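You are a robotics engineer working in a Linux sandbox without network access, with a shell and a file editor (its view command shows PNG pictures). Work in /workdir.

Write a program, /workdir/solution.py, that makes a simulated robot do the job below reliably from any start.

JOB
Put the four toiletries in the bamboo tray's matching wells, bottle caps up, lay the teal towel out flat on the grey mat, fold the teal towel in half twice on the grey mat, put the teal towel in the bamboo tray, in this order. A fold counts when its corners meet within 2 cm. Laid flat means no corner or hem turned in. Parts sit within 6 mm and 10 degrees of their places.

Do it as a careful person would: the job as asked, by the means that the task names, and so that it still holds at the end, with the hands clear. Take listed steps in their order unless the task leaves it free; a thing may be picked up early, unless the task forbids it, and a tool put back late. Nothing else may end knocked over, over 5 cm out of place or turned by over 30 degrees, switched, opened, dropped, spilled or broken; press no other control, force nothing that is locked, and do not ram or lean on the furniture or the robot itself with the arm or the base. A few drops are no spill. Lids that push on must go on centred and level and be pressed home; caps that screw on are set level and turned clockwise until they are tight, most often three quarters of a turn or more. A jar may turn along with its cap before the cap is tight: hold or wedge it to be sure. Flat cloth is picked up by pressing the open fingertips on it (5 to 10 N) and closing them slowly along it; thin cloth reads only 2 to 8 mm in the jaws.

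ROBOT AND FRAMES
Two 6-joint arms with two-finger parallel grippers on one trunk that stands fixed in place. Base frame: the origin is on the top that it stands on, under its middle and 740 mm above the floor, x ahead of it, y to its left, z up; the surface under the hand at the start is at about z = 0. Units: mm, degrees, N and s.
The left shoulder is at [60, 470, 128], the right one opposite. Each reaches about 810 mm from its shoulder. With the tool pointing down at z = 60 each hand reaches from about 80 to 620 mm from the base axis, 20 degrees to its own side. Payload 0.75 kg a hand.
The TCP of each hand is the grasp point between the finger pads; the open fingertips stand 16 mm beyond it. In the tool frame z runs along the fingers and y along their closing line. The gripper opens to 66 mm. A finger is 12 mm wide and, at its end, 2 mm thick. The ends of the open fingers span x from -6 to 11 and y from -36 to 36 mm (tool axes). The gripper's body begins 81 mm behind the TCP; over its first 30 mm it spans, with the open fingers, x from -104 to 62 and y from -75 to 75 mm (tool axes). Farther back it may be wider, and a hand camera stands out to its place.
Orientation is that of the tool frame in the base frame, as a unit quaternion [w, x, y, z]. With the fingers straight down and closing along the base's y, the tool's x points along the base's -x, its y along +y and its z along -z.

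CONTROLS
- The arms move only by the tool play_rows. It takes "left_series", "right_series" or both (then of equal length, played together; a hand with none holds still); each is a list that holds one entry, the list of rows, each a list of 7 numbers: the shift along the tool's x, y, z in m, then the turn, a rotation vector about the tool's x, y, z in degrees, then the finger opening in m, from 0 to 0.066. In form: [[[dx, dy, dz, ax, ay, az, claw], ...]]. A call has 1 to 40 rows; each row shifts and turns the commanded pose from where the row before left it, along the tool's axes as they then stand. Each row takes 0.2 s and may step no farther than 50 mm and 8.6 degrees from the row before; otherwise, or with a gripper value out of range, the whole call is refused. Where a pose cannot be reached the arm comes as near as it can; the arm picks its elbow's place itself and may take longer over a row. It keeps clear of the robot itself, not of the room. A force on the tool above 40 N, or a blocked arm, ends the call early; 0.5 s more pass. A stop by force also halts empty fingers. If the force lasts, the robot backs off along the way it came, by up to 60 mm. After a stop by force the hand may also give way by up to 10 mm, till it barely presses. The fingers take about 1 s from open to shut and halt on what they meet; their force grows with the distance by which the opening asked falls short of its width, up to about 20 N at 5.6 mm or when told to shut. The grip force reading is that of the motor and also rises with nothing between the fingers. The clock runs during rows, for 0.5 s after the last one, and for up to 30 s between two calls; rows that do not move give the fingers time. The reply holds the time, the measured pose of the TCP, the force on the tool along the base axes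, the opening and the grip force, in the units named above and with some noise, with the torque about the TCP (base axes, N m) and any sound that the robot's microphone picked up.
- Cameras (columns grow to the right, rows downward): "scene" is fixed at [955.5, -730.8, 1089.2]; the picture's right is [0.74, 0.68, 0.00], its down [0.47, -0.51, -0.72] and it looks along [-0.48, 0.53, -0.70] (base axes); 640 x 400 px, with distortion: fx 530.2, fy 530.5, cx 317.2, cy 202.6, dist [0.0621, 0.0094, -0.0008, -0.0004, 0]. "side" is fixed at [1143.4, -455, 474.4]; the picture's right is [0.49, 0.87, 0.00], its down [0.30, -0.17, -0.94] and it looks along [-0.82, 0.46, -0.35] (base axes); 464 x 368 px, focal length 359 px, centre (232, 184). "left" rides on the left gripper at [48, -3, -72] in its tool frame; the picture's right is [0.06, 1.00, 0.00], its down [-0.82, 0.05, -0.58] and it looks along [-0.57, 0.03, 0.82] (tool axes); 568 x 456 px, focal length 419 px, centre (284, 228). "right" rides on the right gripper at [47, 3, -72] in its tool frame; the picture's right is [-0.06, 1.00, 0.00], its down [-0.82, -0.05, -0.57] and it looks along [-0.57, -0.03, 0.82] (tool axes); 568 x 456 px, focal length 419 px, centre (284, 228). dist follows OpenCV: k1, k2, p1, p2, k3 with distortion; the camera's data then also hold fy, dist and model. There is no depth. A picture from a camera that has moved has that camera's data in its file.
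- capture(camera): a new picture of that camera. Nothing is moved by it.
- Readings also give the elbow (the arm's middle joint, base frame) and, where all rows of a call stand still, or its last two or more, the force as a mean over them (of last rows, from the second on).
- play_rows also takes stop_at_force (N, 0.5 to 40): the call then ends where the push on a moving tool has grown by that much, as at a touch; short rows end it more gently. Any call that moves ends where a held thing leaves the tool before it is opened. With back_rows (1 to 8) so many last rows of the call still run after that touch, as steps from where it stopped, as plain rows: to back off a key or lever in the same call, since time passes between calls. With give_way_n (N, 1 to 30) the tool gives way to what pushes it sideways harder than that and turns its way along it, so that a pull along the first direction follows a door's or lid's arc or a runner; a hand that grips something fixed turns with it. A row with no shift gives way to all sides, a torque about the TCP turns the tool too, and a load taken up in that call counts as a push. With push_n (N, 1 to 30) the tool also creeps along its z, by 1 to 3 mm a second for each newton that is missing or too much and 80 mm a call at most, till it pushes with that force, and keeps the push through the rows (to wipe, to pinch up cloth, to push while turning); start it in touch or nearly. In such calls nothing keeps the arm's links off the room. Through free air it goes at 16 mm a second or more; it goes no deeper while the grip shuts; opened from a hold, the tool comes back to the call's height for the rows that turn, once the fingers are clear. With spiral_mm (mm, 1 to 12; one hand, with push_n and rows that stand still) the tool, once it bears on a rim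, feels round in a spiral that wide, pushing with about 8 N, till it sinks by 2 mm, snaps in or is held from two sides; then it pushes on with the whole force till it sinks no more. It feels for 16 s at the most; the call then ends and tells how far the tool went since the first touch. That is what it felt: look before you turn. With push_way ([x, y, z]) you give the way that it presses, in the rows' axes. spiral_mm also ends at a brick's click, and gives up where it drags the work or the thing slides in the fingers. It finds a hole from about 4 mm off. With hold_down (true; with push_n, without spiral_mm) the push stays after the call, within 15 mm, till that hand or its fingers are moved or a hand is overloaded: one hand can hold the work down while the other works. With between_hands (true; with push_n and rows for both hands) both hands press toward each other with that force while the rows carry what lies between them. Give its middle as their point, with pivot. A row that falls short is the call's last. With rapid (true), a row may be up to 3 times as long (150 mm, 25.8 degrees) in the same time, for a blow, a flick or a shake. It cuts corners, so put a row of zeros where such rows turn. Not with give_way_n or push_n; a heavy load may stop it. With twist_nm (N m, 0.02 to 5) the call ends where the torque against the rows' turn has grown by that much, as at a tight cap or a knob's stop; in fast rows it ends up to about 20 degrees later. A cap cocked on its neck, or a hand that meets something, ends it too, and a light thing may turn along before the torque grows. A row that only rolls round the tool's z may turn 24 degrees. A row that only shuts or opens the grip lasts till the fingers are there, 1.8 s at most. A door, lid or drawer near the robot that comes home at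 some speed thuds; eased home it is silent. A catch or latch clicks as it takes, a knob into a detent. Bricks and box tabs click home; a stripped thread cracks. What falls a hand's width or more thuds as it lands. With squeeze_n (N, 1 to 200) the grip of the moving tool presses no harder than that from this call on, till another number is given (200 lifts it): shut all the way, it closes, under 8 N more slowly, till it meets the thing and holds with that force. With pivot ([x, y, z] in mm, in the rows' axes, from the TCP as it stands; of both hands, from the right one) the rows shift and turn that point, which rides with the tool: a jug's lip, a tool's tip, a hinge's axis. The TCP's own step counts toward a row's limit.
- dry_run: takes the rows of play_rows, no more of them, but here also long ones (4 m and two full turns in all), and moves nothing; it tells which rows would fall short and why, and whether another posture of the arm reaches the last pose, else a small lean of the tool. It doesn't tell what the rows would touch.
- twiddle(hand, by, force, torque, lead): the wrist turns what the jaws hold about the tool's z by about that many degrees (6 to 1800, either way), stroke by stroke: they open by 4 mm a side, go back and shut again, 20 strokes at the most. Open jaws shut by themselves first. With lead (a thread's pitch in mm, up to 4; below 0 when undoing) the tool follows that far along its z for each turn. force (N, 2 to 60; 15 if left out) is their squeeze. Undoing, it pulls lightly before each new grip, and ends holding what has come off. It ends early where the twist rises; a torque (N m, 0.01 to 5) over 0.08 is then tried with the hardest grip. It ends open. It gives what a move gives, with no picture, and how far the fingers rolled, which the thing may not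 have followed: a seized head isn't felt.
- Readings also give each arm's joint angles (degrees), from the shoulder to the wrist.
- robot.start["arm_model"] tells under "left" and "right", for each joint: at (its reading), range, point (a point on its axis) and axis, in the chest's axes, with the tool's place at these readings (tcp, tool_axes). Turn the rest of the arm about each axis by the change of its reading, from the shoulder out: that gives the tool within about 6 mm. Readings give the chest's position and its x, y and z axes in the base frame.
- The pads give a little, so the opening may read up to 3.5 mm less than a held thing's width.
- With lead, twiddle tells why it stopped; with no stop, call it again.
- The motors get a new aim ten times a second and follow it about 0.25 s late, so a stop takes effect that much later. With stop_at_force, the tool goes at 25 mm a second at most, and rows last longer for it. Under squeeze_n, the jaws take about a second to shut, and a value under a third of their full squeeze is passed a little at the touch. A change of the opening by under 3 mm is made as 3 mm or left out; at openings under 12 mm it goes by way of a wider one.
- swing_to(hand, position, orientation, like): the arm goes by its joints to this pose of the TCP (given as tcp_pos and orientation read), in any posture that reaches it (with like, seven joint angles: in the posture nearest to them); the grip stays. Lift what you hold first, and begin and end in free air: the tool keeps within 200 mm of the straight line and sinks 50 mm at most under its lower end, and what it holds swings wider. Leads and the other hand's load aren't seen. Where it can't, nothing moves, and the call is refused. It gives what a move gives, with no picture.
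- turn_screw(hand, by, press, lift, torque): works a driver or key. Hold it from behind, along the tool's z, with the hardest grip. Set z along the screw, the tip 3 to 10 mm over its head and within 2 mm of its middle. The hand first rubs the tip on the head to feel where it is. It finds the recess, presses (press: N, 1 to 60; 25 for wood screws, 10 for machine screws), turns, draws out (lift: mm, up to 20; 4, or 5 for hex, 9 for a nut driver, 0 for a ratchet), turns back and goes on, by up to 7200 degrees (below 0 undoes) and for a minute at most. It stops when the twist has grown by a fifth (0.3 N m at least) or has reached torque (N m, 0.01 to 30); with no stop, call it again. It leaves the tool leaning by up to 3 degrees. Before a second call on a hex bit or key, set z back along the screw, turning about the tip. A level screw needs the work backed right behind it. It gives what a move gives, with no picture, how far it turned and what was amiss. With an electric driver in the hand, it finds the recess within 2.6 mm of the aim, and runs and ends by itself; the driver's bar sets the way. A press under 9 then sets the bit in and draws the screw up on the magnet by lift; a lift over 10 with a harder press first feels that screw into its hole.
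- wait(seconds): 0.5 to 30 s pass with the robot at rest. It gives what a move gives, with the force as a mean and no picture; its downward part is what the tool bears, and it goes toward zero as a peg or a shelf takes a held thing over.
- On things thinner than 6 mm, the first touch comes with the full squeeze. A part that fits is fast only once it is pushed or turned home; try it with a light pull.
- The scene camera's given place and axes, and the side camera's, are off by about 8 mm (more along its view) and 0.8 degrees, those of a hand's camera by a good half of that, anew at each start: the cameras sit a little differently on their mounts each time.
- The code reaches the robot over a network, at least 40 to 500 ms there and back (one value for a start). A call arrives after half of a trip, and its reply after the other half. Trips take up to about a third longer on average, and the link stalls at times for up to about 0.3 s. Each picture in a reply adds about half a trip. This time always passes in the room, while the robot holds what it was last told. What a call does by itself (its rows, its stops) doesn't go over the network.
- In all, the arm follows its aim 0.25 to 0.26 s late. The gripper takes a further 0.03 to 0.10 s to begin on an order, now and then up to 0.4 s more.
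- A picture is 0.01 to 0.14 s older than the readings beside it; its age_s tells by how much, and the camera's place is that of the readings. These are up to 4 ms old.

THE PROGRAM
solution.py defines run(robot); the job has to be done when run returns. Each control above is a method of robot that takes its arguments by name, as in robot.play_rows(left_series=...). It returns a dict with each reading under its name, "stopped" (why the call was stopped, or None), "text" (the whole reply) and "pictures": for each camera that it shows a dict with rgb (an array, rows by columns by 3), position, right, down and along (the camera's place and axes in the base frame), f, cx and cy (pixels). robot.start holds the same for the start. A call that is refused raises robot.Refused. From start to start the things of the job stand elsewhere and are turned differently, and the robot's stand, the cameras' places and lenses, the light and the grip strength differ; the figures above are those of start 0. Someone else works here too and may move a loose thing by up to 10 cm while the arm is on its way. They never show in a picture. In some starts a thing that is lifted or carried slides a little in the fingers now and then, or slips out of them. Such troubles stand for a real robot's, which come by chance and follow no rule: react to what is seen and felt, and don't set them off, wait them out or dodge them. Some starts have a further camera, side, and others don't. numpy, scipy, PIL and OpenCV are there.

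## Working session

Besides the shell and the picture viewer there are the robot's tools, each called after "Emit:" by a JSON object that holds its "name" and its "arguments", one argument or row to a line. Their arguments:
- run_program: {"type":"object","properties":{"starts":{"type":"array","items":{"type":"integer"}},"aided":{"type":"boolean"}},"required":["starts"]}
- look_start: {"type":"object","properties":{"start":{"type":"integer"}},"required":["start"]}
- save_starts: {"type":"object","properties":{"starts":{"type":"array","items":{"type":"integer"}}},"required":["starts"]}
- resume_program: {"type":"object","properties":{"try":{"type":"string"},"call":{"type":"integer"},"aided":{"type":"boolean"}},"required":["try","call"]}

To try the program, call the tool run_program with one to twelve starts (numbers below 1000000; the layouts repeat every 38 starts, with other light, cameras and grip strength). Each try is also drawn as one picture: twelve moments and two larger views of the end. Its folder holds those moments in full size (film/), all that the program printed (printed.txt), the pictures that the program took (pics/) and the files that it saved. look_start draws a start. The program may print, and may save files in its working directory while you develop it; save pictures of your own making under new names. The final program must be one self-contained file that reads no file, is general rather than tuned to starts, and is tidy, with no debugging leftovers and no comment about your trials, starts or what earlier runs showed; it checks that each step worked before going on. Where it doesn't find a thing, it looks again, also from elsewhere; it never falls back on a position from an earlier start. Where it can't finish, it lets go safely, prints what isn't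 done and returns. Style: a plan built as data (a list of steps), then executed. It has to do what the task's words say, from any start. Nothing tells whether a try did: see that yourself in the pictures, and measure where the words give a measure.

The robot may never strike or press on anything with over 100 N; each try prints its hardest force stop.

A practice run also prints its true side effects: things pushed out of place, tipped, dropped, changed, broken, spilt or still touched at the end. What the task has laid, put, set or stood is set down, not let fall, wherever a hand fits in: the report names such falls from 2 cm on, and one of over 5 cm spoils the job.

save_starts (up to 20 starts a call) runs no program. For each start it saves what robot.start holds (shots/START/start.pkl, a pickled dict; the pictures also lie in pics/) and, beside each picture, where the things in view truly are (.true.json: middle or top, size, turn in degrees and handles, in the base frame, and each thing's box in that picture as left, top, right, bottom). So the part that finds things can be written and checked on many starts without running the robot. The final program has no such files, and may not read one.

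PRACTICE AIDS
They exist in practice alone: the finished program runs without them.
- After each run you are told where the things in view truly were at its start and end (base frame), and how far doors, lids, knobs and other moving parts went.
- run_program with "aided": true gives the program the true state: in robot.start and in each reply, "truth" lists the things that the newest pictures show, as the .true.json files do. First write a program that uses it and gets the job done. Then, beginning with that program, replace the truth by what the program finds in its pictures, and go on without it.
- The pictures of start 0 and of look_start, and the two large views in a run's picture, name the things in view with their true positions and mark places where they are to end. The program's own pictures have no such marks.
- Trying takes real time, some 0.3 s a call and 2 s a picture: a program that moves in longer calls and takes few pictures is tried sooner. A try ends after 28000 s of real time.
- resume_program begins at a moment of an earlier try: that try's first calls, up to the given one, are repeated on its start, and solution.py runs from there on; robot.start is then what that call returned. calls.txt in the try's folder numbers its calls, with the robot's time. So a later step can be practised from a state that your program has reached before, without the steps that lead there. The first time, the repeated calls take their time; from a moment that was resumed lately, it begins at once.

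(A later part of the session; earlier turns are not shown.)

```bash
cd /workdir && wc -l src/*.py && cat src/10_head.py src/20_arm.py
```

```text
   109 src/10_head.py
   245 src/20_arm.py
   186 src/30_view.py
   161 src/40_survey.py
    98 src/50_things.py
   182 src/55_see_things.py
   374 src/60_toiletries.py
   124 src/70_see_towel.py
   225 src/80_cloth.py
   234 src/85_towel.py
    64 src/90_plan.py
  2002 total
"""Packs a bamboo tray: four toiletries go into their wells, then a towel is laid flat, folded twice and put in.

Lengths are in mm. Angles given as plain numbers are in degrees; joint vectors are in radians.
Poses are 4 x 4 matrices in the base frame unless their name says otherwise.
"""
import itertools
from dataclasses import dataclass
from functools import cached_property
from typing import Callable

import cv2
import numpy as np
from scipy import ndimage
from scipy.optimize import least_squares, minimize
from scipy.spatial import KDTree
from scipy.spatial.distance import cdist
from scipy.spatial.transform import Rotation

HANDS = ("left", "right")
UP = np.array([0.0, 0.0, 1.0])


class Failed(Exception):
    """A step could not be done."""


# ---------------------------------------------------------------- geometry

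def spin(axis, angle):
    """Rotation by an angle in radians about axis 0, 1 or 2."""
    c, s = np.cos(angle), np.sin(angle)
    i, j = (axis + 1) % 3, (axis + 2) % 3
    matrix = np.eye(3)
    matrix[i, i], matrix[i, j], matrix[j, i], matrix[j, j] = c, -s, s, c
    return matrix


def turn(degrees):
    """Rotation matrix of a rotation vector."""
    return cv2.Rodrigues(np.radians(np.asarray(degrees, float)))[0]


def turn_of(matrix):
    """Rotation vector of a rotation matrix."""
    return np.degrees(Rotation.from_matrix(matrix).as_rotvec())


def pose(rotation, position):
    matrix = np.eye(4)
    matrix[:3, :3], matrix[:3, 3] = rotation, position
    return matrix


def inverse(frame):
    return pose(frame[:3, :3].T, -frame[:3, :3].T @ frame[:3, 3])


def nudge(six):
    """Pose of a shift and a rotation vector."""
    return pose(turn(six[3:6]), six[:3])


def flat_pose(x, y, yaw):
    return pose(spin(2, np.radians(yaw)), [x, y, 0.0])


def shifted(frame, by):
    return pose(frame[:3, :3], frame[:3, 3] + by)


def carry(frame, points):
    """Points given in a frame, in that frame's parent."""
    return np.asarray(points, float) @ frame[:3, :3].T + frame[:3, 3]


def blend(a, b, share):
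    return pose(a[:3, :3] @ turn(share * turn_of(a[:3, :3].T @ b[:3, :3])), a[:3, 3] + share * (b[:3, 3] - a[:3, 3]))


def length(vector):
    return np.linalg.norm(vector, axis=-1)


def unit(vector):
    return vector / np.maximum(length(vector), 1e-9)[..., None]


def heading(vector):
    return np.degrees(np.arctan2(vector[1], vector[0]))


def along(degrees):
    """Level unit vector with this heading."""
    return np.array([np.cos(np.radians(degrees)), np.sin(np.radians(degrees)), 0.0])


def wrapped(degrees, period=360.0):
    return (degrees + period / 2) % period - period / 2


def at_height(point, z):
    return np.array([point[0], point[1], z], float)


def pointing(yaw=0.0, lean=0.0, toward=None):
    """Tool rotation: fingers down and turned by yaw, then leant so that they point toward a heading."""
    axis = along((yaw if toward is None else toward) - 90.0)
    return turn(lean * axis) @ spin(2, np.radians(yaw)) @ np.diag([-1.0, 1.0, -1.0])


# ---------------------------------------------------------------- arms

UPPER_ARM = np.array([59.55, 0.0, 300.0])
FOREARM = 300.0
WRIST_TO_TCP = 199.75
FINGER_TIP = 16.0
OPEN = 66.0
JOINT_RANGE = np.radians([[-120, 120], [-30, 68], [6, 170], [-120, 120], [8, 124], [-171, 171]])
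ROW_TIME = 0.2
STIFFNESS = np.array([300.0, 300.0, 280.0, 70.0, 70.0, 70.0])  # N m per radian
PALM = [[x, y, -96] for x in (-86, -42, 0, 44) for y in (-57, -19, 19, 57)] + [[52, 0, -75]]
TIP = pose(np.eye(3), [4.0, 0.0, FINGER_TIP])  # the middle between the fingertips, in the tool frame


class Arm:
    """Kinematics of one arm, with the errors of its readings and the lag of its soft joints."""

    def __init__(self, hand, start):
        self.hand = hand
        self.sense = -1.0 if hand == "left" else 1.0
        self.shoulder = np.add(start["arm_model"][hand]["point"][1], start["chest position"]).round()
        self.errors = np.zeros(18)  # joint zeros, then shift and turn of the camera's mount and of the arm's foot
        self.take(start)
        self.command, self.push, self.led = self.joints.copy(), 0.0, np.zeros(6)
        self.opening = min(self.gap, OPEN)
        self.given_mount = inverse(self.read_pose) @ given_camera_pose(start["pictures"][hand])

    def take(self, reply):
        w, x, y, z = reply[self.hand + "_orientation"]
        self.read_pose = pose(Rotation.from_quat([x, y, z, w]).as_matrix(), reply[self.hand + "_tcp_pos"])
        self.gap, self.bearing = reply[self.hand + "_finger_gap"], reply[self.hand + "_wrist_force"][2]
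        coarse = np.radians(np.delete(reply[self.hand + "_joint angles"], 2))
        slopes = np.column_stack([self.links(coarse + 1e-4 * axis)[2][:3, 3] - self.links(coarse)[2][:3, 3] for axis in np.eye(6)]) / 1e-4
        miss = self.read_pose[:3, 3] - self.links(coarse)[2][:3, 3]
        self.joints = coarse + slopes.T @ np.linalg.solve(slopes @ slopes.T + 200 ** 2 * np.eye(3), miss)  # the angles are read rounded

    def links(self, joints):
        """Elbow, wrist and tool pose as the motors would read them."""
        upper = spin(2, self.sense * joints[0]) @ spin(1, joints[1])
        fore = upper @ spin(1, joints[2])
        tool = fore @ spin(2, self.sense * joints[3]) @ spin(1, joints[4]) @ spin(2, self.sense * joints[5])
        elbow = self.shoulder + upper @ UPPER_ARM
        wrist = elbow + fore[:, 2] * FOREARM
        return elbow, wrist, pose(tool, wrist + tool[:, 2] * WRIST_TO_TCP)

    def read_inverse(self, tool):
        """Joints, elbow up, at which the motors read this pose; None if it is too far."""
        wrist = tool[:3, 3] - tool[:3, 2] * WRIST_TO_TCP - self.shoulder
        upper, span = length(UPPER_ARM), length(wrist)
        cosine = (span ** 2 - upper ** 2 - FOREARM ** 2) / (2 * upper * FOREARM)
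        if abs(cosine) > 1:
            return None
        bend, crank, swivel = np.arccos(cosine), np.arctan2(UPPER_ARM[0], UPPER_ARM[2]), np.arctan2(wrist[1], wrist[0])
        raised = np.arccos(wrist[2] / span) - np.arctan2(FOREARM * np.sin(bend), upper + FOREARM * cosine)
        rest = (spin(2, swivel) @ spin(1, raised + bend)).T @ tool[:3, :3]
        return np.array([self.sense * swivel, raised - crank, bend + crank, self.sense * np.arctan2(rest[1, 2], rest[0, 2]),
                         np.arccos(np.clip(rest[2, 2], -1, 1)), self.sense * np.arctan2(rest[2, 1], -rest[2, 0])])

    def foot(self, errors):
        pivot = pose(np.eye(3), at_height(self.shoulder, 0))
        return pivot @ nudge(errors[12:]) @ inverse(pivot)

    def true_pose(self, joints, errors=None):
        errors = self.errors if errors is None else errors
        return self.foot(errors) @ self.links(joints + np.radians(errors[:6]))[2]

    def mount(self, errors=None):
        """The camera's pose in the tool frame."""
        return self.given_mount @ nudge((self.errors if errors is None else errors)[6:12])

    @property
    def pose(self):
        return self.true_pose(self.joints)

    @property
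    def tip(self):
        return self.pose @ TIP

    def solve(self, tool):
        """Readings at which the tool truly has this pose; None if the arm cannot take it."""
        joints = self.read_inverse(inverse(self.foot(self.errors)) @ tool)
        if joints is None:
            return None
        joints = joints - np.radians(self.errors[:6])
        inside = np.all(joints > JOINT_RANGE[:, 0]) and np.all(joints < JOINT_RANGE[:, 1])
        return joints if inside and joints[2] > np.radians(22) else None

    def leant(self, position, rotation, most=90, spare=2):
        """The tool pose with the fingertips at a position and this rotation, leant to or from the shoulder as little as the arm needs."""
        axis = along(heading(np.subtract(position, self.shoulder)) - 90.0)
        for lean in sorted(range(-most, most + 1, 2), key=abs):
            tools = [pose(turn((lean + more) * axis) @ rotation, position) @ inverse(TIP) for more in (0, -spare, spare)]
            if all(joints is not None and abs(joints[3]) < np.radians(95) for joints in map(self.solve, tools)):
                return tools[0]
        raise Failed(f"the {self.hand} hand cannot reach {np.round(position)}")

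    def raised(self, tool, height):
        """A tool pose with its fingertips brought to a height."""
        return self.leant(at_height((tool @ TIP)[:3, 3], height), tool[:3, :3])

    def track(self, poses):
        """Readings along a way through poses: the fingertips go straight where they can, the tool turns as the joints do."""
        track = [self.joints]
        for tool in poses:
            first, last = track[-1], self.solve(tool)
            if last is None:
                raise Failed(f"the {self.hand} hand cannot reach {tool[:3, 3].round()}")
            shares = np.linspace(0, 1, 13)[1:]
            curved = [first + share * (last - first) for share in shares]
            start, end = (self.true_pose(first) @ TIP)[:3, 3], (tool @ TIP)[:3, 3]
            straight = [self.solve(pose(self.true_pose(joints)[:3, :3], start + share * (end - start)) @ inverse(TIP))
                        for share, joints in zip(shares, curved)]
            track += straight if all(joints is not None and np.abs(joints - other).max() < 0.6
                                     for joints, other in zip(straight, curved)) else curved
        return np.array(track)

    def balls(self, joints):
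        """Middles and radii of balls that fill the forearm and the hand."""
        elbow, wrist, tool = self.links(joints)
        spine = np.r_[np.linspace(elbow, wrist, 8), carry(tool, [[0, 0, -155], [0, 0, -110], [0, 0, -45], [0, 0, -10]])]
        return np.r_[spine, carry(tool, PALM)], np.r_[np.full(len(spine), 48.0), np.full(len(PALM), 24.0)]

    def softness(self, joints):
        """How far weight pulls each joint from its command, and how far friction lets it lag."""
        out = length((self.links(joints)[1] - self.shoulder)[:2])
        return np.radians([[0, 0.00235 * out, 0.47, 0, 0, 0], [0.14, 0.2 + 0.0014 * out, 0.48, 0.15, 0.28, 0.17]])

    def flex(self, joints, push):
        """How far beyond its reading each joint has to be commanded for the fingertips to push down with a force."""
        def height(values):
            return carry(self.links(values)[2], TIP[:3, 3])[2]
        return np.array([height(joints) - height(joints + 1e-4 * axis) for axis in np.eye(6)]) * 10 * push / STIFFNESS

    def commands(self, path, push=0.0):
        """Joint commands that lead the soft joints, against weight and friction, along a path of readings."""
        sag, friction = self.softness(self.joints)
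        lead = self.command - self.joints + sag - self.flex(self.joints, self.push)
        extra = np.zeros(6)  # how much more than expected a joint lags in the way that it was last led
        if self.push:
            lead = np.clip(lead, -friction, friction)
        else:
            surplus = lead - np.where(self.led, self.led * friction, np.clip(lead, -friction, friction))
            extra = np.clip(surplus / 2, -0.004, 0.004) * np.abs(self.led)
            self.command, lead = self.command - surplus + extra, lead - surplus + extra
        last, result = self.joints, []
        for index, joints in enumerate(path):
            sag, friction = self.softness(joints)
            low, high = -friction + extra * (self.led < 0), friction + extra * (self.led > 0)
            lead = np.clip(lead + 12 * (joints - last), low, high)
            result.append(joints - sag + lead + (self.flex(joints, push) if push and index >= len(path) - 2 else 0))
            last = joints
        self.push, self.led = push, (1.0 * (lead > high - 1e-4) - (lead < low + 1e-4)) * (push == 0)
        return result

    def stopped(self):
        """After a stop, the command holds the arm where it is."""
        self.command, self.push, self.led = self.joints - self.softness(self.joints)[0], 0.0, np.zeros(6)

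    def rows(self, commands, openings):
        poses = [self.links(joints)[2] for joints in [self.command] + commands]
        steps = [inverse(a) @ b for a, b in zip(poses, poses[1:])]
        return [[float(v) for v in (*step[:3, 3] / 1000, *turn_of(step[:3, :3]), opening / 1000)]
                for step, opening in zip(steps, openings)]


class Rig:
    """Moves the two arms in true coordinates and takes pictures."""

    def __init__(self, robot):
        self.robot = robot
        self.arms = {hand: Arm(hand, robot.start) for hand in HANDS}
        self.scene_error = np.zeros(6)

    def take(self, reply):
        for arm in self.arms.values():
            arm.take(reply)
        return reply

    def move(self, ways, speed=200.0, openings=None, rest=0, push=0.0, **options):
        """Takes each hand through its poses (as many for each), in step; returns why it stopped, or None."""
        tracks = {hand: self.arms[hand].track(way if isinstance(way, list) else [way]) for hand, way in ways.items()}
        self.keep_apart(tracks)
        tools = [[self.arms[hand].links(joints)[2] for joints in track] for hand, track in tracks.items()]
        times = np.max([[max(length(b[:3, 3] - a[:3, 3]) / speed, length(turn_of(a[:3, :3].T @ b[:3, :3])) / 34, 1e-6)
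                         for a, b in zip(series, series[1:])] for series in tools], axis=0)
        times = np.r_[0, np.cumsum(times)]
        count = int(np.ceil(times[-1] / ROW_TIME + 1.2))
        pace = np.minimum(1, np.minimum(np.arange(count) + 1.0, count - np.arange(count) - 0.4) / 2)
        marks = np.r_[np.cumsum(pace) / pace.sum(), np.ones(rest)] * times[-1]
        paths = {hand: np.column_stack([np.interp(marks, times, column) for column in track.T]) for hand, track in tracks.items()}
        return self.play({hand: self.arms[hand].commands(path, push) for hand, path in paths.items()}, openings, **options)

    def room_between(self, joints):
        """The least distance between the two arms at these readings; an arm without any stands where it is."""
        (left, left_radii), (right, right_radii) = (arm.balls(joints.get(hand, arm.joints)) for hand, arm in self.arms.items())
        return (cdist(left, right) - left_radii[:, None] - right_radii).min()

    def keep_apart(self, tracks):
        rooms = [self.room_between(dict(zip(tracks, joints))) for joints in list(zip(*tracks.values()))[::3]]
        if min(rooms) < min(rooms[0] - 1, 5):
            raise Failed("the arms would meet")

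    def press(self, hands, push):
        """Bears down with a force on what the fingertips touch."""
        self.play({hand: self.arms[hand].commands([self.arms[hand].joints] * 2, push) for hand in hands})

    def play(self, commands, openings=None, **options):
        while True:
            long = [index for hand, series in commands.items() for index, row in enumerate(self.arms[hand].rows(series, np.zeros(len(series))))
                    if length(row[:3]) > 0.049 or length(row[3:6]) > 8.4]
            if not long:
                break
            commands = {hand: series[:long[0]] + [(([self.arms[hand].command] + series)[long[0]] + series[long[0]]) / 2] + series[long[0]:]
                        for hand, series in commands.items()}
        rows = {}
        for hand, series in commands.items():
            arm = self.arms[hand]
            final = (openings or {}).get(hand, arm.opening)
            rows[hand] = arm.rows(series, np.linspace(arm.opening, final, len(series) + 1)[1:])
            arm.opening = final
        count = len(next(iter(rows.values())))
        for part in np.array_split(np.arange(count), int(np.ceil(count / 40))):
            series = {hand + "_series": [[rows[hand][i] for i in part]] for hand in rows}
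            try:
                reply = self.take(self.robot.play_rows(**series, **options))
            except self.robot.Refused as refusal:
                raise Failed(f"a move was refused: {refusal}") from refusal
            stopped = reply["stopped"] or next((f"{name}: {reply[name]}" for name in reply if "out of reach" in name), None)
            for hand in rows:
                self.arms[hand].command = commands[hand][part[-1]]
            if stopped:
                for arm in self.arms.values():
                    arm.stopped()
                return stopped
        return None

    def grip(self, openings, seconds=0.2, **options):
        """Works the fingers while the arms stand still."""
        count = max(1, round(seconds / ROW_TIME))
        return self.play({hand: [self.arms[hand].command] * count for hand in openings}, openings, **options)

    def look(self, camera):
        return View(self, camera, self.robot.capture(camera=camera)["pictures"][camera])
```

```bash
cd /workdir && cat src/80_cloth.py src/90_plan.py
```

```text
# ---------------------------------------------------------------- handling cloth

PINCH_PUSH = 7.0
PINCH_BEARING = 9.0, 19.0  # as read, with the joints' friction
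LEAST_GAP = 2.0
CORNER_INSET = 38.0
# For one, two and four layers: the pinch's inset from the hem, its height, opening and tilt, and the least gap of a hold.
HEM_PINCHES = {1: (15, 1, 44, 0, LEAST_GAP), 2: (17, 2, 48, 7, 4.0), 4: (18, 7, 54, 17, 7.5)}
SHAKE = [-50, 50, -50, 50, -50, 0]  # in time with the swing of the hanging towel
SIDE = {"left": 1, "right": -1}


@dataclass
class Pinch:
    """Where the fingertips come down, the heading across their closing line, and how wide they stand."""
    point: np.ndarray
    yaw: float
    opening: float
    tilt: tuple = (0.0, 0.0, 0.0)  # a rotation vector that sets one finger lower
    play: tuple = (0,)  # by how much the yaw may be off
    later: list = ()  # stations that the hand has to take with this hold


def corner_pinch(corner, later=()):
    """A pinch across a corner's bisector; its yaw points out of the cloth."""
    return Pinch(corner.point + CORNER_INSET * corner.inward, heading(-corner.inward), 50.0, play=(0, -15, 15, -30, 30), later=later)


def tip_pinch(corner, later):
    """A pinch along a corner's bisector, from which the cloth hangs as a flat sheet."""
    return Pinch(corner.point + 34 * corner.inward, heading(-corner.inward) + 90, 44.0, play=(0, -15, 15, -30, 30), later=later)


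def hem_pinch(hem, inward, layers):
    """A pinch with one finger just outside a point on a hem, set a little lower, and the other on the cloth."""
    inset, height, opening, tilt, _ = HEM_PINCHES[layers]
    across = np.cross(inward, UP)
    return Pinch(hem + inset * inward + UP * height, heading(across), opening, tilt * across)


@dataclass
class Move:
    """Pinches, each with its later stations; the towel may be shaken at the first of these and hangs at rest at the second."""
    name: str
    pinches: dict
    way: int = 0
    shake: bool = False
    most_gap: float = OPEN


class Hands:
    """Pinches, carries and lets go of cloth. A station is (fingertips' position, yaw of the pinch[, tilt of the tool])."""

    def __init__(self, rig, survey, toiletries):
        self.rig, self.survey, self.toiletries, self.arms = rig, survey, toiletries, rig.arms
        self.holds = {}  # for each hand that holds cloth, how far the tool's yaw is from its pinch's
        self.least_gap = LEAST_GAP

    @property
    def free(self):
        return [hand for hand in HANDS if hand not in self.holds]

    def tool_at(self, hand, station, offset):
        position, yaw, *tilt = station
        return self.arms[hand].leant(position, turn(np.sum(tilt + [np.zeros(3)], axis=0)) @ pointing(yaw + offset))

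    def room(self, tool):
        """How far the hand's body is from the toiletries, the tray and the wall."""
        return clearance(carry(tool, BODY_POINTS), self.toiletries.things, self.survey.tray)

    def best_hold(self, hand, pinch):
        """The tool's pose for a pinch and its yaw's offset: with a level closing line, and free to go on to the later stations."""
        arm, options = self.arms[hand], []
        for flip, play in itertools.product((0, 180), pinch.play):
            try:
                later = [self.tool_at(hand, station, flip + play) for station in pinch.later]
            except Failed:
                continue
            for lean in sorted(range(-36, 37, 6), key=abs):
                wanted = turn(pinch.tilt) @ pointing(pinch.yaw + flip + play, lean)
                try:
                    tool = arm.leant(pinch.point, wanted, most=8)
                except Failed:
                    continue
                rolls = np.degrees([arm.solve(each)[5] for each in [tool] + later])
                room = min(self.room(each) for each in [tool] + later)
                if room > 2 and np.abs(np.diff(rolls)).max(initial=0) < 170:
                    cost = (0.3 * abs(lean) + 170 * abs(tool[2, 1] - wanted[2, 1]) + 0.3 * abs(play) + 0.03 * np.abs(rolls).max()
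                            + max(0, np.abs(rolls).max() - 150) + max(0, 15 - room))
                    options.append((cost, tool, flip + play))
        if not options:
            raise Failed(f"the {hand} hand cannot take the towel at {pinch.point.round()}")
        return min(options, key=lambda option: option[0])[1:]

    def can_take(self, pinches):
        """Whether the hands reach some pinches and their later stations without meeting."""
        try:
            ways = {hand: itertools.repeat(self.rest(hand)) for hand in HANDS}
            for hand, pinch in pinches.items():
                tool, offset = self.best_hold(hand, pinch)
                ways[hand] = [tool] + [self.tool_at(hand, station, offset) for station in pinch.later]
        except Failed:
            return False
        return all(self.rig.room_between({hand: self.arms[hand].solve(tool) for hand, tool in zip(HANDS, tools)}) > 12 for tools in zip(*ways.values()))

    def rest(self, hand):
        """Where a hand keeps out of the other's way and out of the scene camera's view of the mat."""
        return self.arms[hand].leant([220, SIDE[hand] * 440, 220], pointing())

    def move(self, ways, **options):
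        stopped = self.rig.move(ways, **options)
        if stopped:
            raise Failed(stopped)

    def travel(self, goals, openings):
        """Takes the empty hands to poses or to their rest, over the towel and the toiletries."""
        ways = {}
        for hand in self.free:
            arm = self.arms[hand]
            goal = goals[hand] if hand in goals else self.rest(hand)
            ways[hand] = [arm.raised(tool, max(OVER_THINGS, (tool @ TIP)[2, 3])) for tool in (arm.pose, goal)] + [goal]
        if ways:
            self.move(ways, speed=230, openings=openings, rest=1)

    def take(self, pinches, layers=1):
        """Presses the open fingertips on the cloth, closes them slowly, lifts them a little and checks that they hold it."""
        holds = {hand: self.best_hold(hand, pinch) for hand, pinch in pinches.items()}
        tools = {hand: tool for hand, (tool, _) in holds.items()}
        note("pinch", *[f"{hand} {(tool @ TIP)[:3, 3].round()} {tool[:3, 2].round(2)} {holds[hand][1]}" for hand, tool in tools.items()])

        def over(height):
            return {hand: self.arms[hand].raised(tool, (tool @ TIP)[2, 3] + height) for hand, tool in tools.items()}

        self.travel(over(40), {hand: pinch.opening for hand, pinch in pinches.items()})
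        self.move(over(12), speed=80)
        self.holds.update({hand: offset for hand, (_, offset) in holds.items()})
        self.move(tools, speed=40, push=PINCH_PUSH, rest=1)
        note("pressed", *[self.arms[hand].pose[:3, 3] - tool[:3, 3] for hand, tool in tools.items()])
        for hand in tools:
            self.shut(hand)
        self.move(over(18), speed=60)
        note("gaps", *[self.arms[hand].gap for hand in tools])
        self.least_gap = HEM_PINCHES[layers][-1]
        self.check_holds()

    def shut(self, hand):
        """Closes the fingers along the cloth, going on where its giving way ends a call early."""
        arm = self.arms[hand]
        for _ in range(5):
            for push in PINCH_PUSH * np.array([1, 1.6, 2.2]):
                if arm.gap < 14 or PINCH_BEARING[0] < arm.bearing < (PINCH_BEARING[1] if push == PINCH_PUSH else np.inf):
                    break
                self.rig.press([hand], push)
            note("shut", hand, arm.gap, arm.bearing)
            stopped = arm.opening > 16 and self.rig.grip({hand: 12}, (arm.opening - 12) / 40)
            if not (stopped or self.rig.grip({hand: 0})):
                return
            arm.opening = min(OPEN, arm.gap)
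        raise Failed("the fingers do not close on the towel")

    def check_holds(self):
        for hand in self.holds:
            if self.arms[hand].gap < self.least_gap:
                raise Failed(f"the {hand} hand has no hold on the towel")

    def lead(self, stations, speed=120.0):
        """Carries the cloth through stations, as many for each hand, and checks that it is still held."""
        self.move({hand: [self.tool_at(hand, station, self.holds[hand]) for station in way] for hand, way in stations.items()}, speed=speed, rest=1)
        self.check_holds()

    def hang_and_lay(self, move):
        self.take(move.pinches)
        if any(self.arms[hand].gap > move.most_gap for hand in move.pinches):
            raise Failed("the fingers hold more than one layer")
        ways = {}
        for hand, pinch in move.pinches.items():
            arm, (position, yaw, *_) = self.arms[hand], pinch.later[0]
            roll = arm.solve(self.tool_at(hand, pinch.later[0], self.holds[hand]))[5] - arm.joints[5]
            turned = wrapped(yaw - pinch.yaw + arm.sense * np.degrees(roll)) - arm.sense * np.degrees(roll)  # the way that the wrist can go
            ways[hand] = [(at_height((pinch.point + position) / 2, 0.55 * position[2]), yaw - turned / 2), (position, yaw)]
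        self.lead(ways, speed=150)
        if move.shake:
            self.lead({hand: [(np.add(position, [swing, 0, 0]), yaw) for swing in SHAKE] for hand, (_, (position, yaw)) in ways.items()}, speed=235)
        self.lead({hand: pinch.later[1:2] for hand, pinch in move.pinches.items()})
        self.rig.robot.wait(seconds=0.5)
        note("hanging", truth_now(self.rig))
        self.lead({hand: pinch.later[2:] for hand, pinch in move.pinches.items()})
        self.let_go(list(move.pinches), away=(20 * move.way, 0, 0))

    def let_go(self, hands, opening=40.0, away=(0.0, 0.0, 0.0)):
        """Opens the fingers, draws them out of the cloth and lifts them."""
        self.rig.grip({hand: opening for hand in hands}, 0.4)
        ways = {}
        for hand in hands:
            self.holds.pop(hand)
            arm = self.arms[hand]
            out = arm.raised(shifted(arm.pose, away), arm.tip[2, 3] + 35)
            ways[hand] = [out, arm.raised(out, max(OVER_THINGS, arm.tip[2, 3] + 50))]
        self.move(ways, speed=80)

    def put_down(self):
        """Lowers whatever the hands still hold onto the table, well clear of the tray, and lets go of it."""
        holding = [hand for hand in self.holds if self.arms[hand].gap >= LEAST_GAP and self.arms[hand].tip[2, 3] > 45]
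        empty = [hand for hand in self.holds if hand not in holding]
        if empty:
            self.let_go(empty, OPEN)
        if holding:
            self.travel({}, {})
            ways = {}
            for hand in holding:
                arm = self.arms[hand]
                spot = np.clip(arm.tip[:3, 3], [280, -450, 0], [460, self.survey.mat_place[1] + (60 if len(holding) == 1 else 200), 400])
                ways[hand] = [arm.leant(at_height(spot, z), pointing(heading(-arm.pose[:3, 0]))) for z in (spot[2], 30)]
            self.rig.move(ways, speed=120)
            self.let_go(holding, OPEN)

    def strip(self, hand):
        """Frees a finger on which the cloth has caught: over the mat, it rises until the cloth's weight pulls it off."""
        self.holds[hand] = 0
        self.travel({}, {})
        self.holds.pop(hand)
        spots = [self.survey.mat[:3, 3] + [-50 + swing, SIDE[hand] * 30, z] for swing, z in [(0, 250), (0, 400)] + [(swing, 400) for swing in SHAKE]]
        self.move({hand: [self.arms[hand].leant(spot, pointing()) for spot in spots]}, speed=200)


# ---------------------------------------------------------------- the plan

@dataclass
class Step:
    """An action that is tried until its check holds, and how to let go if it fails. One that follows starts from the result of the step before."""
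    name: str
    act: Callable
    is_done: Callable
    let_go: Callable
    tries: int
    follows: bool = False


def make_plan(rig):
    survey = Survey(rig)
    toiletries = Toiletries(rig, survey)
    towel = Towel(rig, survey, toiletries)
    put_down = towel.hands.put_down
    return [Step("find the mat and the tray", survey.measure, survey.is_sound, put_down, 3),
            Step("put the toiletries in their wells", toiletries.move_one, toiletries.are_in, toiletries.release, 14),
            Step("lay the towel out flat on the mat", towel.open_up, towel.is_flat, put_down, 36),
            Step("fold the towel in half", towel.fold_along, towel.is_folded_once, put_down, 7, follows=True),
            Step("fold the towel in half again", towel.fold_across, towel.is_folded_twice, put_down, 7, follows=True),
            Step("put the towel in the tray", towel.pack, towel.is_packed, put_down, 7, follows=True),
            Step("leave the toiletries in their wells", toiletries.move_one, toiletries.are_still_in, toiletries.release, 4)]


def execute(plan):
    """Works through the steps, going back where a result has come undone; gives the steps that are not done."""
    index = 0
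    while index < len(plan):
        step = plan[index]
        try:
            if step.is_done():
                print("done:", step.name)
                note("DONE", step.name, step_note(plan))
                index += 1
                continue
            if step.follows and not plan[index - 1].is_done():
                print("to do again:", plan[index - 1].name)
                note("BACK", plan[index - 1].name)
                index -= 1
                continue
            if step.tries > 0:
                step.act()
        except Failed as failure:
            print(f"{step.name}: {failure}")
            note("FAILED", failure)
            try:
                step.let_go()
            except Failed as further:
                print(f"letting go: {further}")
                note("FAILED again", further)
        if step.tries == 0:
            break
        step.tries -= 1
    return plan[index:]


def run(robot):
    left = execute(make_plan(Rig(robot)))
    print("not done: " + "; ".join(step.name for step in left) if left else "the job is done")
```

```bash
cd /workdir && cat src/85_towel.py; cat dev/exp_full.py; cat dev/harness.py
```

```text
# ---------------------------------------------------------------- laying out, folding and packing the towel

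DRAW_OUT = [([265, 30, 470], 30), ([240, 110, 505], 30), ([277, -15, 395], 30), ([353, -265, 170], 15), ([385, -370, 62], 15), ([402, -425, 20], 15)]
FETCH = [(-60, 0, 470), (-50, -20, 380), (40, 100, 20)]  # from the mat's middle
FIRST_ARC = [(0.15, 65, 0), (0.5, 95, 0), (0.82, 70, 0), (1, 22, 20)]  # share of the way, height, tilt
SECOND_ARC = [(0.1, 80, 2), (0.3, 135, 6), (0.5, 150, 10), (0.7, 125, 14), (0.87, 75, 17), (1, 30, 20)]
INTO_BAY = [(100, -60, 290, 0), (118, 0, 220, 0), (112, 0, 178, 0), (-12, 0, 65, 15), (-58, 0, 32, 20)]  # from the bay's middle; tilt
FOUR_LAYERS = 10.7  # the least gap that shows them all to be in the fingers


class Towel:
    """Lays the towel out on the mat, folds it and puts it in the tray."""

    def __init__(self, rig, survey, toiletries):
        self.rig, self.survey, self.toiletries, self.arms = rig, survey, toiletries, rig.arms
        self.hands = Hands(rig, survey, toiletries)
        self.views = []  # how the towel was seen since it was last touched
        self.last = Move("", {})  # the last move that was made to open it up
        self.failed = []  # the moves that have failed since
        self.widest, self.spreads = 0.0, []  # how far spreading has opened the towel, and which ways it was spread since to no gain
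        self.thin_holds = 0

    # ------------------------------------------------------------ looking

    def look(self):
        """Views from the scene camera and from the free hands, which go to where they see the towel best."""
        try:
            points = Outline([self.rig.look("scene")], things=self.toiletries.things).points
        except Failed:
            points = carry(self.survey.mat, [[-140, -450, 0], [140, 400, 0]])
        x = np.clip(points[:, 0].min() - 20, 170, 330)
        ys = {"left": np.clip(points[:, 1].max() - 80, 100, 500), "right": np.clip(points[:, 1].min() + 80, -500, -160)}
        free = self.hands.free
        self.hands.travel({hand: self.arms[hand].leant([x, ys[hand], 250], pointing()) for hand in free}, {hand: OPEN for hand in free})
        scene = self.rig.look("scene")
        for hand in free:
            below = scene.project(self.arms[hand].tip[:3, 3] + box_points([-30, -40, -70], [30, 40, -20], 10))
            note("caught?", hand, np.mean((scene.at(tealness(scene), below) > TEAL) & scene.inside(below))) if np.any(scene.at(tealness(scene), below) > TEAL) else 0
            if np.mean((scene.at(tealness(scene), below) > TEAL) & scene.inside(below)) > 0.15 and not self.hands.holds:
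                self.hands.strip(hand)
                raise Failed("the towel has caught on a finger")
        views = [scene] + [self.rig.look(hand) for hand in free]
        note("look", truth_note(Outline(views, things=self.toiletries.things)))
        return views

    def outline(self, z=LAYER / 2):
        self.views = self.views or self.look()
        return Outline(self.views, z, self.toiletries.things)

    def outline_to_act_on(self, z=LAYER / 2):
        outline, self.views = self.outline(z), []
        return outline

    @property
    def bay(self):
        return self.survey.tray @ pose(np.eye(3), at_height(TOWEL_BAY, 0))

    def is_flat(self):
        outline = self.outline()
        return outline.open > 0.93 and outline.is_oblong((265, 301), (400, 436), 20, 16) and outline.lies_within(self.survey.mat, MAT_SIZE)

    def is_folded_once(self):
        return self.outline(LAYER).is_oblong((122, 150), (400, 434), 16, 20)

    def is_folded_twice(self):
        outline = self.outline(2 * LAYER)
        return outline.is_oblong((126, 162), (182, 220), 16, 24) and outline.lies_within(self.survey.mat, MAT_SIZE)

    def is_packed(self):
        outline = self.outline(TRAY_FLOOR + 2 * LAYER)
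        return outline.lies_within(self.bay, np.add(TOWEL_BAY_SIZE, 10)) and outline.is_oblong((178, 224), (124, 164), 18, 26)

    # ------------------------------------------------------------ laying it flat

    def open_up(self):
        """Makes the most promising move that the hands can reach toward laying the towel flat on the mat."""
        outline = self.outline_to_act_on()
        if outline.open > self.widest + (0.03 if outline.open > 0.85 else 0.08):
            self.widest, self.spreads = outline.open, []
        moves = [move for _, move in sorted([*self.by_long_edge(outline), *self.by_diagonal(outline)], key=lambda pair: -pair[0])]
        moves += self.by_corner(outline)
        move = next((move for most in (2, 4) for move in moves if self.failures(move) < most and self.hands.can_take(move.pinches)), None)
        if move is None:
            raise Failed("the towel is out of reach")
        note("MOVE", move.name)
        self.failed.append(move)
        self.hands.hang_and_lay(move)
        self.last, self.failed = move, []
        self.widest, self.spreads = (self.widest, self.spreads + [move.way]) if move.way else (0, [])

    def failures(self, move):
        """How often the same move has just failed."""
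        return sum(move.pinches.keys() == other.pinches.keys() and all(length(pinch.point - other.pinches[hand].point) < 25 for hand, pinch in move.pinches.items())
                   for other in self.failed)

    def by_long_edge(self, outline):
        """Moves, with their promise, that hang the towel up by an uncovered long edge and spread it on the mat."""
        after_diagonal = len(self.last.pinches) == 2 and not self.last.way
        for left, right in itertools.permutations([corner for corner in outline.corners() if corner.angle < 128], 2):
            chord = left.point - right.point
            square = [corner.square and (corner.edges @ unit(way * chord)).max() > 0.88 for corner, way in ((left, -1), (right, 1))]
            if not ((315 if outline.open > 0.7 else 365) < length(chord) < 440 and chord[1] > 0 and any(square)):
                continue
            if all(square) and length(chord) < 375:
                square = [abs(a.angle - 90) < abs(b.angle - 90) for a, b in ((left, right), (right, left))]
            move, share = self.spread(outline, (left, right), square), outline.edge_share(left.point, right.point)
            note("edge", left.point[:2], right.point[:2], [round(c.angle) for c in (left, right)], [int(f) for f in square], move.way, share)
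            if share > (0.5 if after_diagonal else 0.7) and self.spreads.count(move.way) < (3 if outline.open > 0.88 else 1):
                odd = abs(length(chord) - TOWEL_SIZE[1]) / 200 + min(abs(corner.angle - 90) for corner in (left, right)) / 40
                yield share + 0.3 * sum(square) - 0.3 * (move.way == self.last.way) - odd, move

    def spread(self, outline, corners, square):
        """The move by the edge between a left and a right corner, away from the robot (way 1) or toward it. Held by its hem, the towel hangs straight."""
        leftward, missing = unit(corners[0].point - corners[1].point), TOWEL_SIZE[1] - length(corners[0].point - corners[1].point)
        way = int(np.sign(np.cross(leftward, outline.middle - corners[0].point)[2]))
        slack = np.clip(missing, 0, 15) * (missing < 45)
        x, y = self.survey.mat_place[:2]
        end = x - 10 + way * (TOWEL_SIZE[0] / 2 - 20)
        start = min(end - way * 340, 560)
        path = [(350, 310, 0), (start, 300, 0), (start + 10 * way, 262, 0), (end - 60 * way, 35, 15), (end, 8, 20)]
        pinches = {}
        for hand, corner, free, other in zip(HANDS, corners, square, square[::-1]):
            if free or outline.open > 0.68:
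                pinch, yaw = hem_pinch(*outline.hem(corner, -SIDE[hand] * leftward, 22 if free else 50), 1), 90 * way
            else:
                pinch, yaw = corner_pinch(corner), SIDE[hand] * (90 - 45 * way)
            inset = SIDE[hand] * (corner.point - pinch.point) @ leftward + (missing - slack) * (0.5 if free == other else other)
            pinch.later = [([x, y + SIDE[hand] * (TOWEL_SIZE[1] / 2 - inset), z], yaw, [0, way * tilt, 0]) for x, z, tilt in path]
            pinches[hand] = pinch
        return Move(f"spread {way} {[round(length(pinches[h].point - c.point)) for h, c in zip(HANDS, corners)]}", pinches, way, shake=outline.open < 0.88)

    def by_diagonal(self, outline):
        """Moves, with their promise, that hang the drawn-out towel up by two opposite corners, so that the other two come to lie free."""
        y = self.survey.mat_place[1] - 50
        for left, right in itertools.permutations(outline.corners(), 2):
            chord = left.point - right.point
            if length(chord) > 455 and chord[1] > 0 and len(self.last.pinches) < 2:
                apart = min(length(chord), length(TOWEL_SIZE)) - CORNER_INSET * (right.inward - left.inward) @ unit(chord) - 4
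                path = [(300, 300), (160, 300), (450, 40), (500, 12)]
                pinches = {hand: corner_pinch(corner, [([x, y + SIDE[hand] * apart / 2, z], SIDE[hand] * 90) for x, z in path])
                           for hand, corner in zip(HANDS, (left, right))}
                yield length(chord) / 380 - 0.5 * (outline.open > 0.68), Move("diagonal", pinches)

    def by_corner(self, outline):
        """Moves that hang the towel from one corner and draw it out at full length, so that a true corner trails, or that fetch it from the left."""
        def promise(corner):
            drawn = length(corner.point - DRAW_OUT[-1][0]) if len(self.last.pinches) == 1 else 0
            return 0.15 * drawn - abs(corner.angle - 85) - 3 * corner.blunt

        corners = sorted(outline.corners(widest=160), key=promise, reverse=True)
        choosy = len(self.failed) < 2
        moves = [Move("draw", {"right": tip_pinch(corner, DRAW_OUT)}, most_gap=7 if choosy else OPEN) for corner in corners]
        moves.sort(key=lambda move: choosy and self.failures(move))
        for corner in corners:
            pinch = tip_pinch(corner, [])
            pinch.later = [(spot, pinch.yaw) for spot in [at_height(pinch.point, 470), *self.survey.mat[:3, 3] + FETCH]]
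            pinch.point[2] = TRAY_FLOOR
            moves.append(Move("fetch", {"left": pinch}))
        return moves

    # ------------------------------------------------------------ folding and packing

    def arc(self, start, end, pinch, heights):
        """Stations over which a hem is turned over from start to end, with the fingers pointing ever more back at the fold."""
        across = np.cross(unit(at_height(end - start, 0)), UP)
        turned = wrapped(heading(across) - pinch.yaw)
        return [(at_height(start + share * (end - start), z), pinch.yaw + share * turned, pinch.tilt, -tilt * across) for share, z, tilt in heights]

    def fold_along(self):
        """Lays the far long edge on the near one, with a hand at either end. Pinching drags the towel a little, so they look again on the way."""
        near_right, far_right, far_left, near_left = (corner.point for corner in self.outline_to_act_on().quad()[0])
        leftward = unit(far_left + near_left - far_right - near_right)
        inward = np.cross(UP, leftward)
        pinches = {"left": hem_pinch(far_left - 20 * leftward, inward, 1), "right": hem_pinch(far_right + 20 * leftward, inward, 1)}

        def aim(hand, corner):
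            pinches[hand].later = self.arc(pinches[hand].point, corner + (5 - 20 * SIDE[hand]) * leftward - 28 * inward, pinches[hand], FIRST_ARC)

        corners = {hand: (near_left + near_right + SIDE[hand] * TOWEL_SIZE[1] * leftward) / 2 for hand in HANDS}
        for hand, near in zip(HANDS, (near_left, near_right)):
            corners[hand] += ((near - corners[hand]) @ inward - 17) * inward
            aim(hand, corners[hand])
        self.hands.take(pinches)
        outward = {hand: -SIDE[hand] * 12 * inward for hand in HANDS}  # a lean that brings the near corner into the hand's view
        self.hands.lead({hand: pinch.later[:-2] + [(*pinch.later[-2], outward[hand])] for hand, pinch in pinches.items()}, speed=100)
        for hand in HANDS:
            found = Outline([self.rig.look(hand)]).corner_near(corners[hand], 30)
            note("near", hand, corners[hand][:2], found[:2], tw() and np.array(tw()["own_corners"]).astype(int).tolist())
            aim(hand, found)
        self.hands.lead({hand: pinch.later[-1:] for hand, pinch in pinches.items()}, speed=60)
        note("held", truth_now(self.rig), *[self.arms[hand].tip[:3, 3] for hand in HANDS])
        self.hands.let_go(HANDS, 40, 15 * inward)

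    def fold_across(self):
        """Draws the strip to the right, till its left end is within the right hand's reach, and lays its right end on that."""
        near_right, _, _, near_left = (corner.point for corner in self.outline_to_act_on(LAYER).quad()[0])
        inward = unit(near_left - near_right)
        aside = 68 * np.cross(inward, UP)
        pinch = hem_pinch(near_right + aside, inward, 2)
        drawn = max(20, near_left[1] - 60) * inward
        start = at_height(pinch.point - drawn, 25)
        pinch.later = self.arc(start, near_left - drawn + aside - 48 * inward, pinch, SECOND_ARC)
        self.hands.take({"right": pinch}, layers=2)
        self.hands.lead({"right": [(start, pinch.yaw, pinch.tilt)]}, speed=80)
        near_left = self.outline_to_act_on(LAYER).corner_near(near_left - drawn)
        self.hands.travel({}, {})
        inward = unit(at_height(near_left + aside - start, 0))
        stations = self.arc(start, near_left + 68 * np.cross(inward, UP) - 35 * inward, pinch, SECOND_ARC)
        self.hands.lead({"right": stations[:-1]}, speed=100)
        self.hands.lead({"right": stations[-1:]}, speed=60)
        note("held", truth_now(self.rig), self.arms["right"].tip[:3, 3], near_left)
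        self.hands.let_go(["right"], 44, 18 * inward)

    def pack(self):
        """Hangs the folded towel by its open end and lays it down in the tray's bay, the fold first."""
        self.toiletries.look_round(SEARCH_VIEWS[0])
        self.views = []
        near_right, far_right, far_left, near_left = (corner.point for corner in self.outline_to_act_on(2 * LAYER).quad()[0])
        inward = unit(near_right + far_right - near_left - far_left)
        pinch = hem_pinch(near_left + 68 * np.cross(UP, inward), inward, 4)
        yaw = self.survey.tray_place[2] - 90
        pinch.later = [(pinch.point + 40 * inward + 110 * UP, pinch.yaw), (pinch.point + 90 * inward + 270 * UP, pinch.yaw)]
        pinch.later += [(carry(self.bay, [x, y, z]), yaw, tilt * along(yaw)) for x, y, z, tilt in INTO_BAY]
        self.hands.take({"left": pinch}, layers=4)
        if self.arms["left"].gap < FOUR_LAYERS and self.thin_holds < 2:
            self.thin_holds += 1
            raise Failed("the fingers do not hold all the layers")
        self.hands.lead({"left": pinch.later[:4]}, speed=100)
        self.rig.robot.wait(seconds=0.5)
        self.hands.lead({"left": pinch.later[4:]}, speed=70)
        note("held", truth_now(self.rig))
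        self.hands.let_go(["left"], 50, -15 * self.bay[:3, 0])

def step_note(plan):
    T=plan[2].act.__self__; n=sum(1 for _ in open('dbg.txt') if 'DONE' in _)
    keep(T.rig,T.survey,'cal.pkl' if n==0 else f'step{n}.pkl',things=[(t.kind.name,t.pose) for t in T.toiletries.things])
    C=twc() if SPY.truth else None
    if C is None: return ''
    d=np.linalg.norm(C[:,None,:2]-C[None,:,:2],axis=2)
    return f"pairs {d[np.triu_indices(4,1)].round().astype(int).tolist()}"
def run(robot):
    robot=Spy(robot); g=Rig(robot); robot.rig=g
    try:
        left=execute(make_plan(g)); dbg('LEFT',[s.name for s in left])
    except Exception: dbg(_tb.format_exc())
import pickle as _pk, time as _tm, traceback as _tb
np.set_printoptions(precision=1,suppress=True,linewidth=200)
class Spy:
    def __init__(s,robot):
        s._r=robot; s.start=s.start0=robot.start; s.Refused=robot.Refused; s.n=0; s.truth=robot.start.get('truth'); s.t=0; s.t0=_tm.time()
        s.f=open('log.pkl','wb'); _pk.dump(('start',{},robot.start),s.f); s.dbg=open('dbg.txt','w'); s.rig=None
        globals()['SPY']=s
    def __getattr__(s,name):
        fn=getattr(s._r,name)
        def call(**kw):
            r=fn(**kw); s.n+=1; s.t=r.get('time_s',s.t); s.last=r
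            if r.get('truth'): s.truth=r['truth']
            d={k:v for k,v in r.items() if k!='text'}
            if s.rig: d['state']=dict(errors={h:a.errors.copy() for h,a in s.rig.arms.items()},scene=s.rig.scene_error.copy(),cmd={h:a.command.copy() for h,a in s.rig.arms.items()})
            _pk.dump((name,kw,d),s.f); s.f.flush()
            if r['stopped']: dbg('STOP',r['stopped'])
            for k in r:
                if 'short' in k: dbg('SHORT',k,r[k])
            return r
        return call
    def thing(s,name): return [t for t in s.truth if t['name']==name]
def dbg(*a):
    print(f'[{SPY.n} {SPY.t:.0f}s]',*a,file=SPY.dbg,flush=True)
def readlog(d):
    out=[]
    with open(d+'/log.pkl','rb') as f:
        while True:
            try: out.append(_pk.load(f))
            except EOFError: return out
def tw():
    t=SPY.thing('teal towel') if SPY.truth else None
    return t[0] if t else None
def twc():
    t=tw(); return np.array(t['own_corners']) if t else None
def snap(g,cams=('scene',),note=''):
    vs=[g.look(c) for c in cams]; t=tw()
    dbg(note,'corners',t and t['own_corners'],'open',t and t.get('lies_open'),'top',t and t['top_z'])
    return vs
def st(g,h,note=''):
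    a=g.arms[h]; r=SPY.last
    dbg(note,h,a.pose[:3,3],'gap',a.gap,'F',r.get(h+'_wrist_force'),'grip',r.get(h+'_grip_force'))
def keep(g,sv,name='state.pkl',**more):
    _pk.dump(dict(n=SPY.n,start=SPY.start0,errors={h:a.errors for h,a in g.arms.items()},scene=g.scene_error,cmd={h:a.command for h,a in g.arms.items()},opening={h:a.opening for h,a in g.arms.items()},mat=sv.mat_place,tray=sv.tray_place,more=more),open(name,'wb'))
    dbg('KEPT',name,'call',SPY.n)
class _R: pass
def restore(robot,path):
    d=_pk.load(open(path,'rb')); f=_R(); f.start=d['start']; g=Rig(f); g.robot=robot; robot.rig=g; robot.start0=d['start']; robot.n=d['n']
    for h,a in g.arms.items(): a.errors=d['errors'][h]; a.command=d['cmd'][h]; a.opening=d['opening'][h]
    g.scene_error=d['scene']; g.take(robot.wait(seconds=0.5))
    sv=Survey.__new__(Survey); sv.rig=g; sv.views=[]; sv.mat_place=d['mat']; sv.tray_place=d['tray']
    return g,sv,d['more']

def note(*a):
    dbg(*[round(float(x),2) if isinstance(x,(float,np.floating)) else x for x in a])
def truth_note(o):
    t=tw()
    if not t: return ''
    return f"open {t['lies_open']} top {t['top_z']} own {np.array(t['own_corners']).astype(int).tolist()} seen {[(*c.point[:2].round().astype(int).tolist(),round(c.angle)) for c in o.corners()]}"
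def truth_now(g):
    g.look('scene'); t=tw()
    return t and np.array(t['own_corners']).astype(int).tolist()
def quad_note(o):
    cs,stray=o.quad(); P=np.array([c.point[:2] for c in cs]); C=twc()
    d=np.linalg.norm(C[:,None,:2]-C[None,:,:2],axis=2)
    dbg('QUAD',P.round().astype(int).tolist(),'sides',length(P-np.roll(P,1,axis=0)),'ang',[round(c.angle) for c in cs],'stray',round(stray,1),'pairs',d[np.triu_indices(4,1)].round().astype(int).tolist())
```

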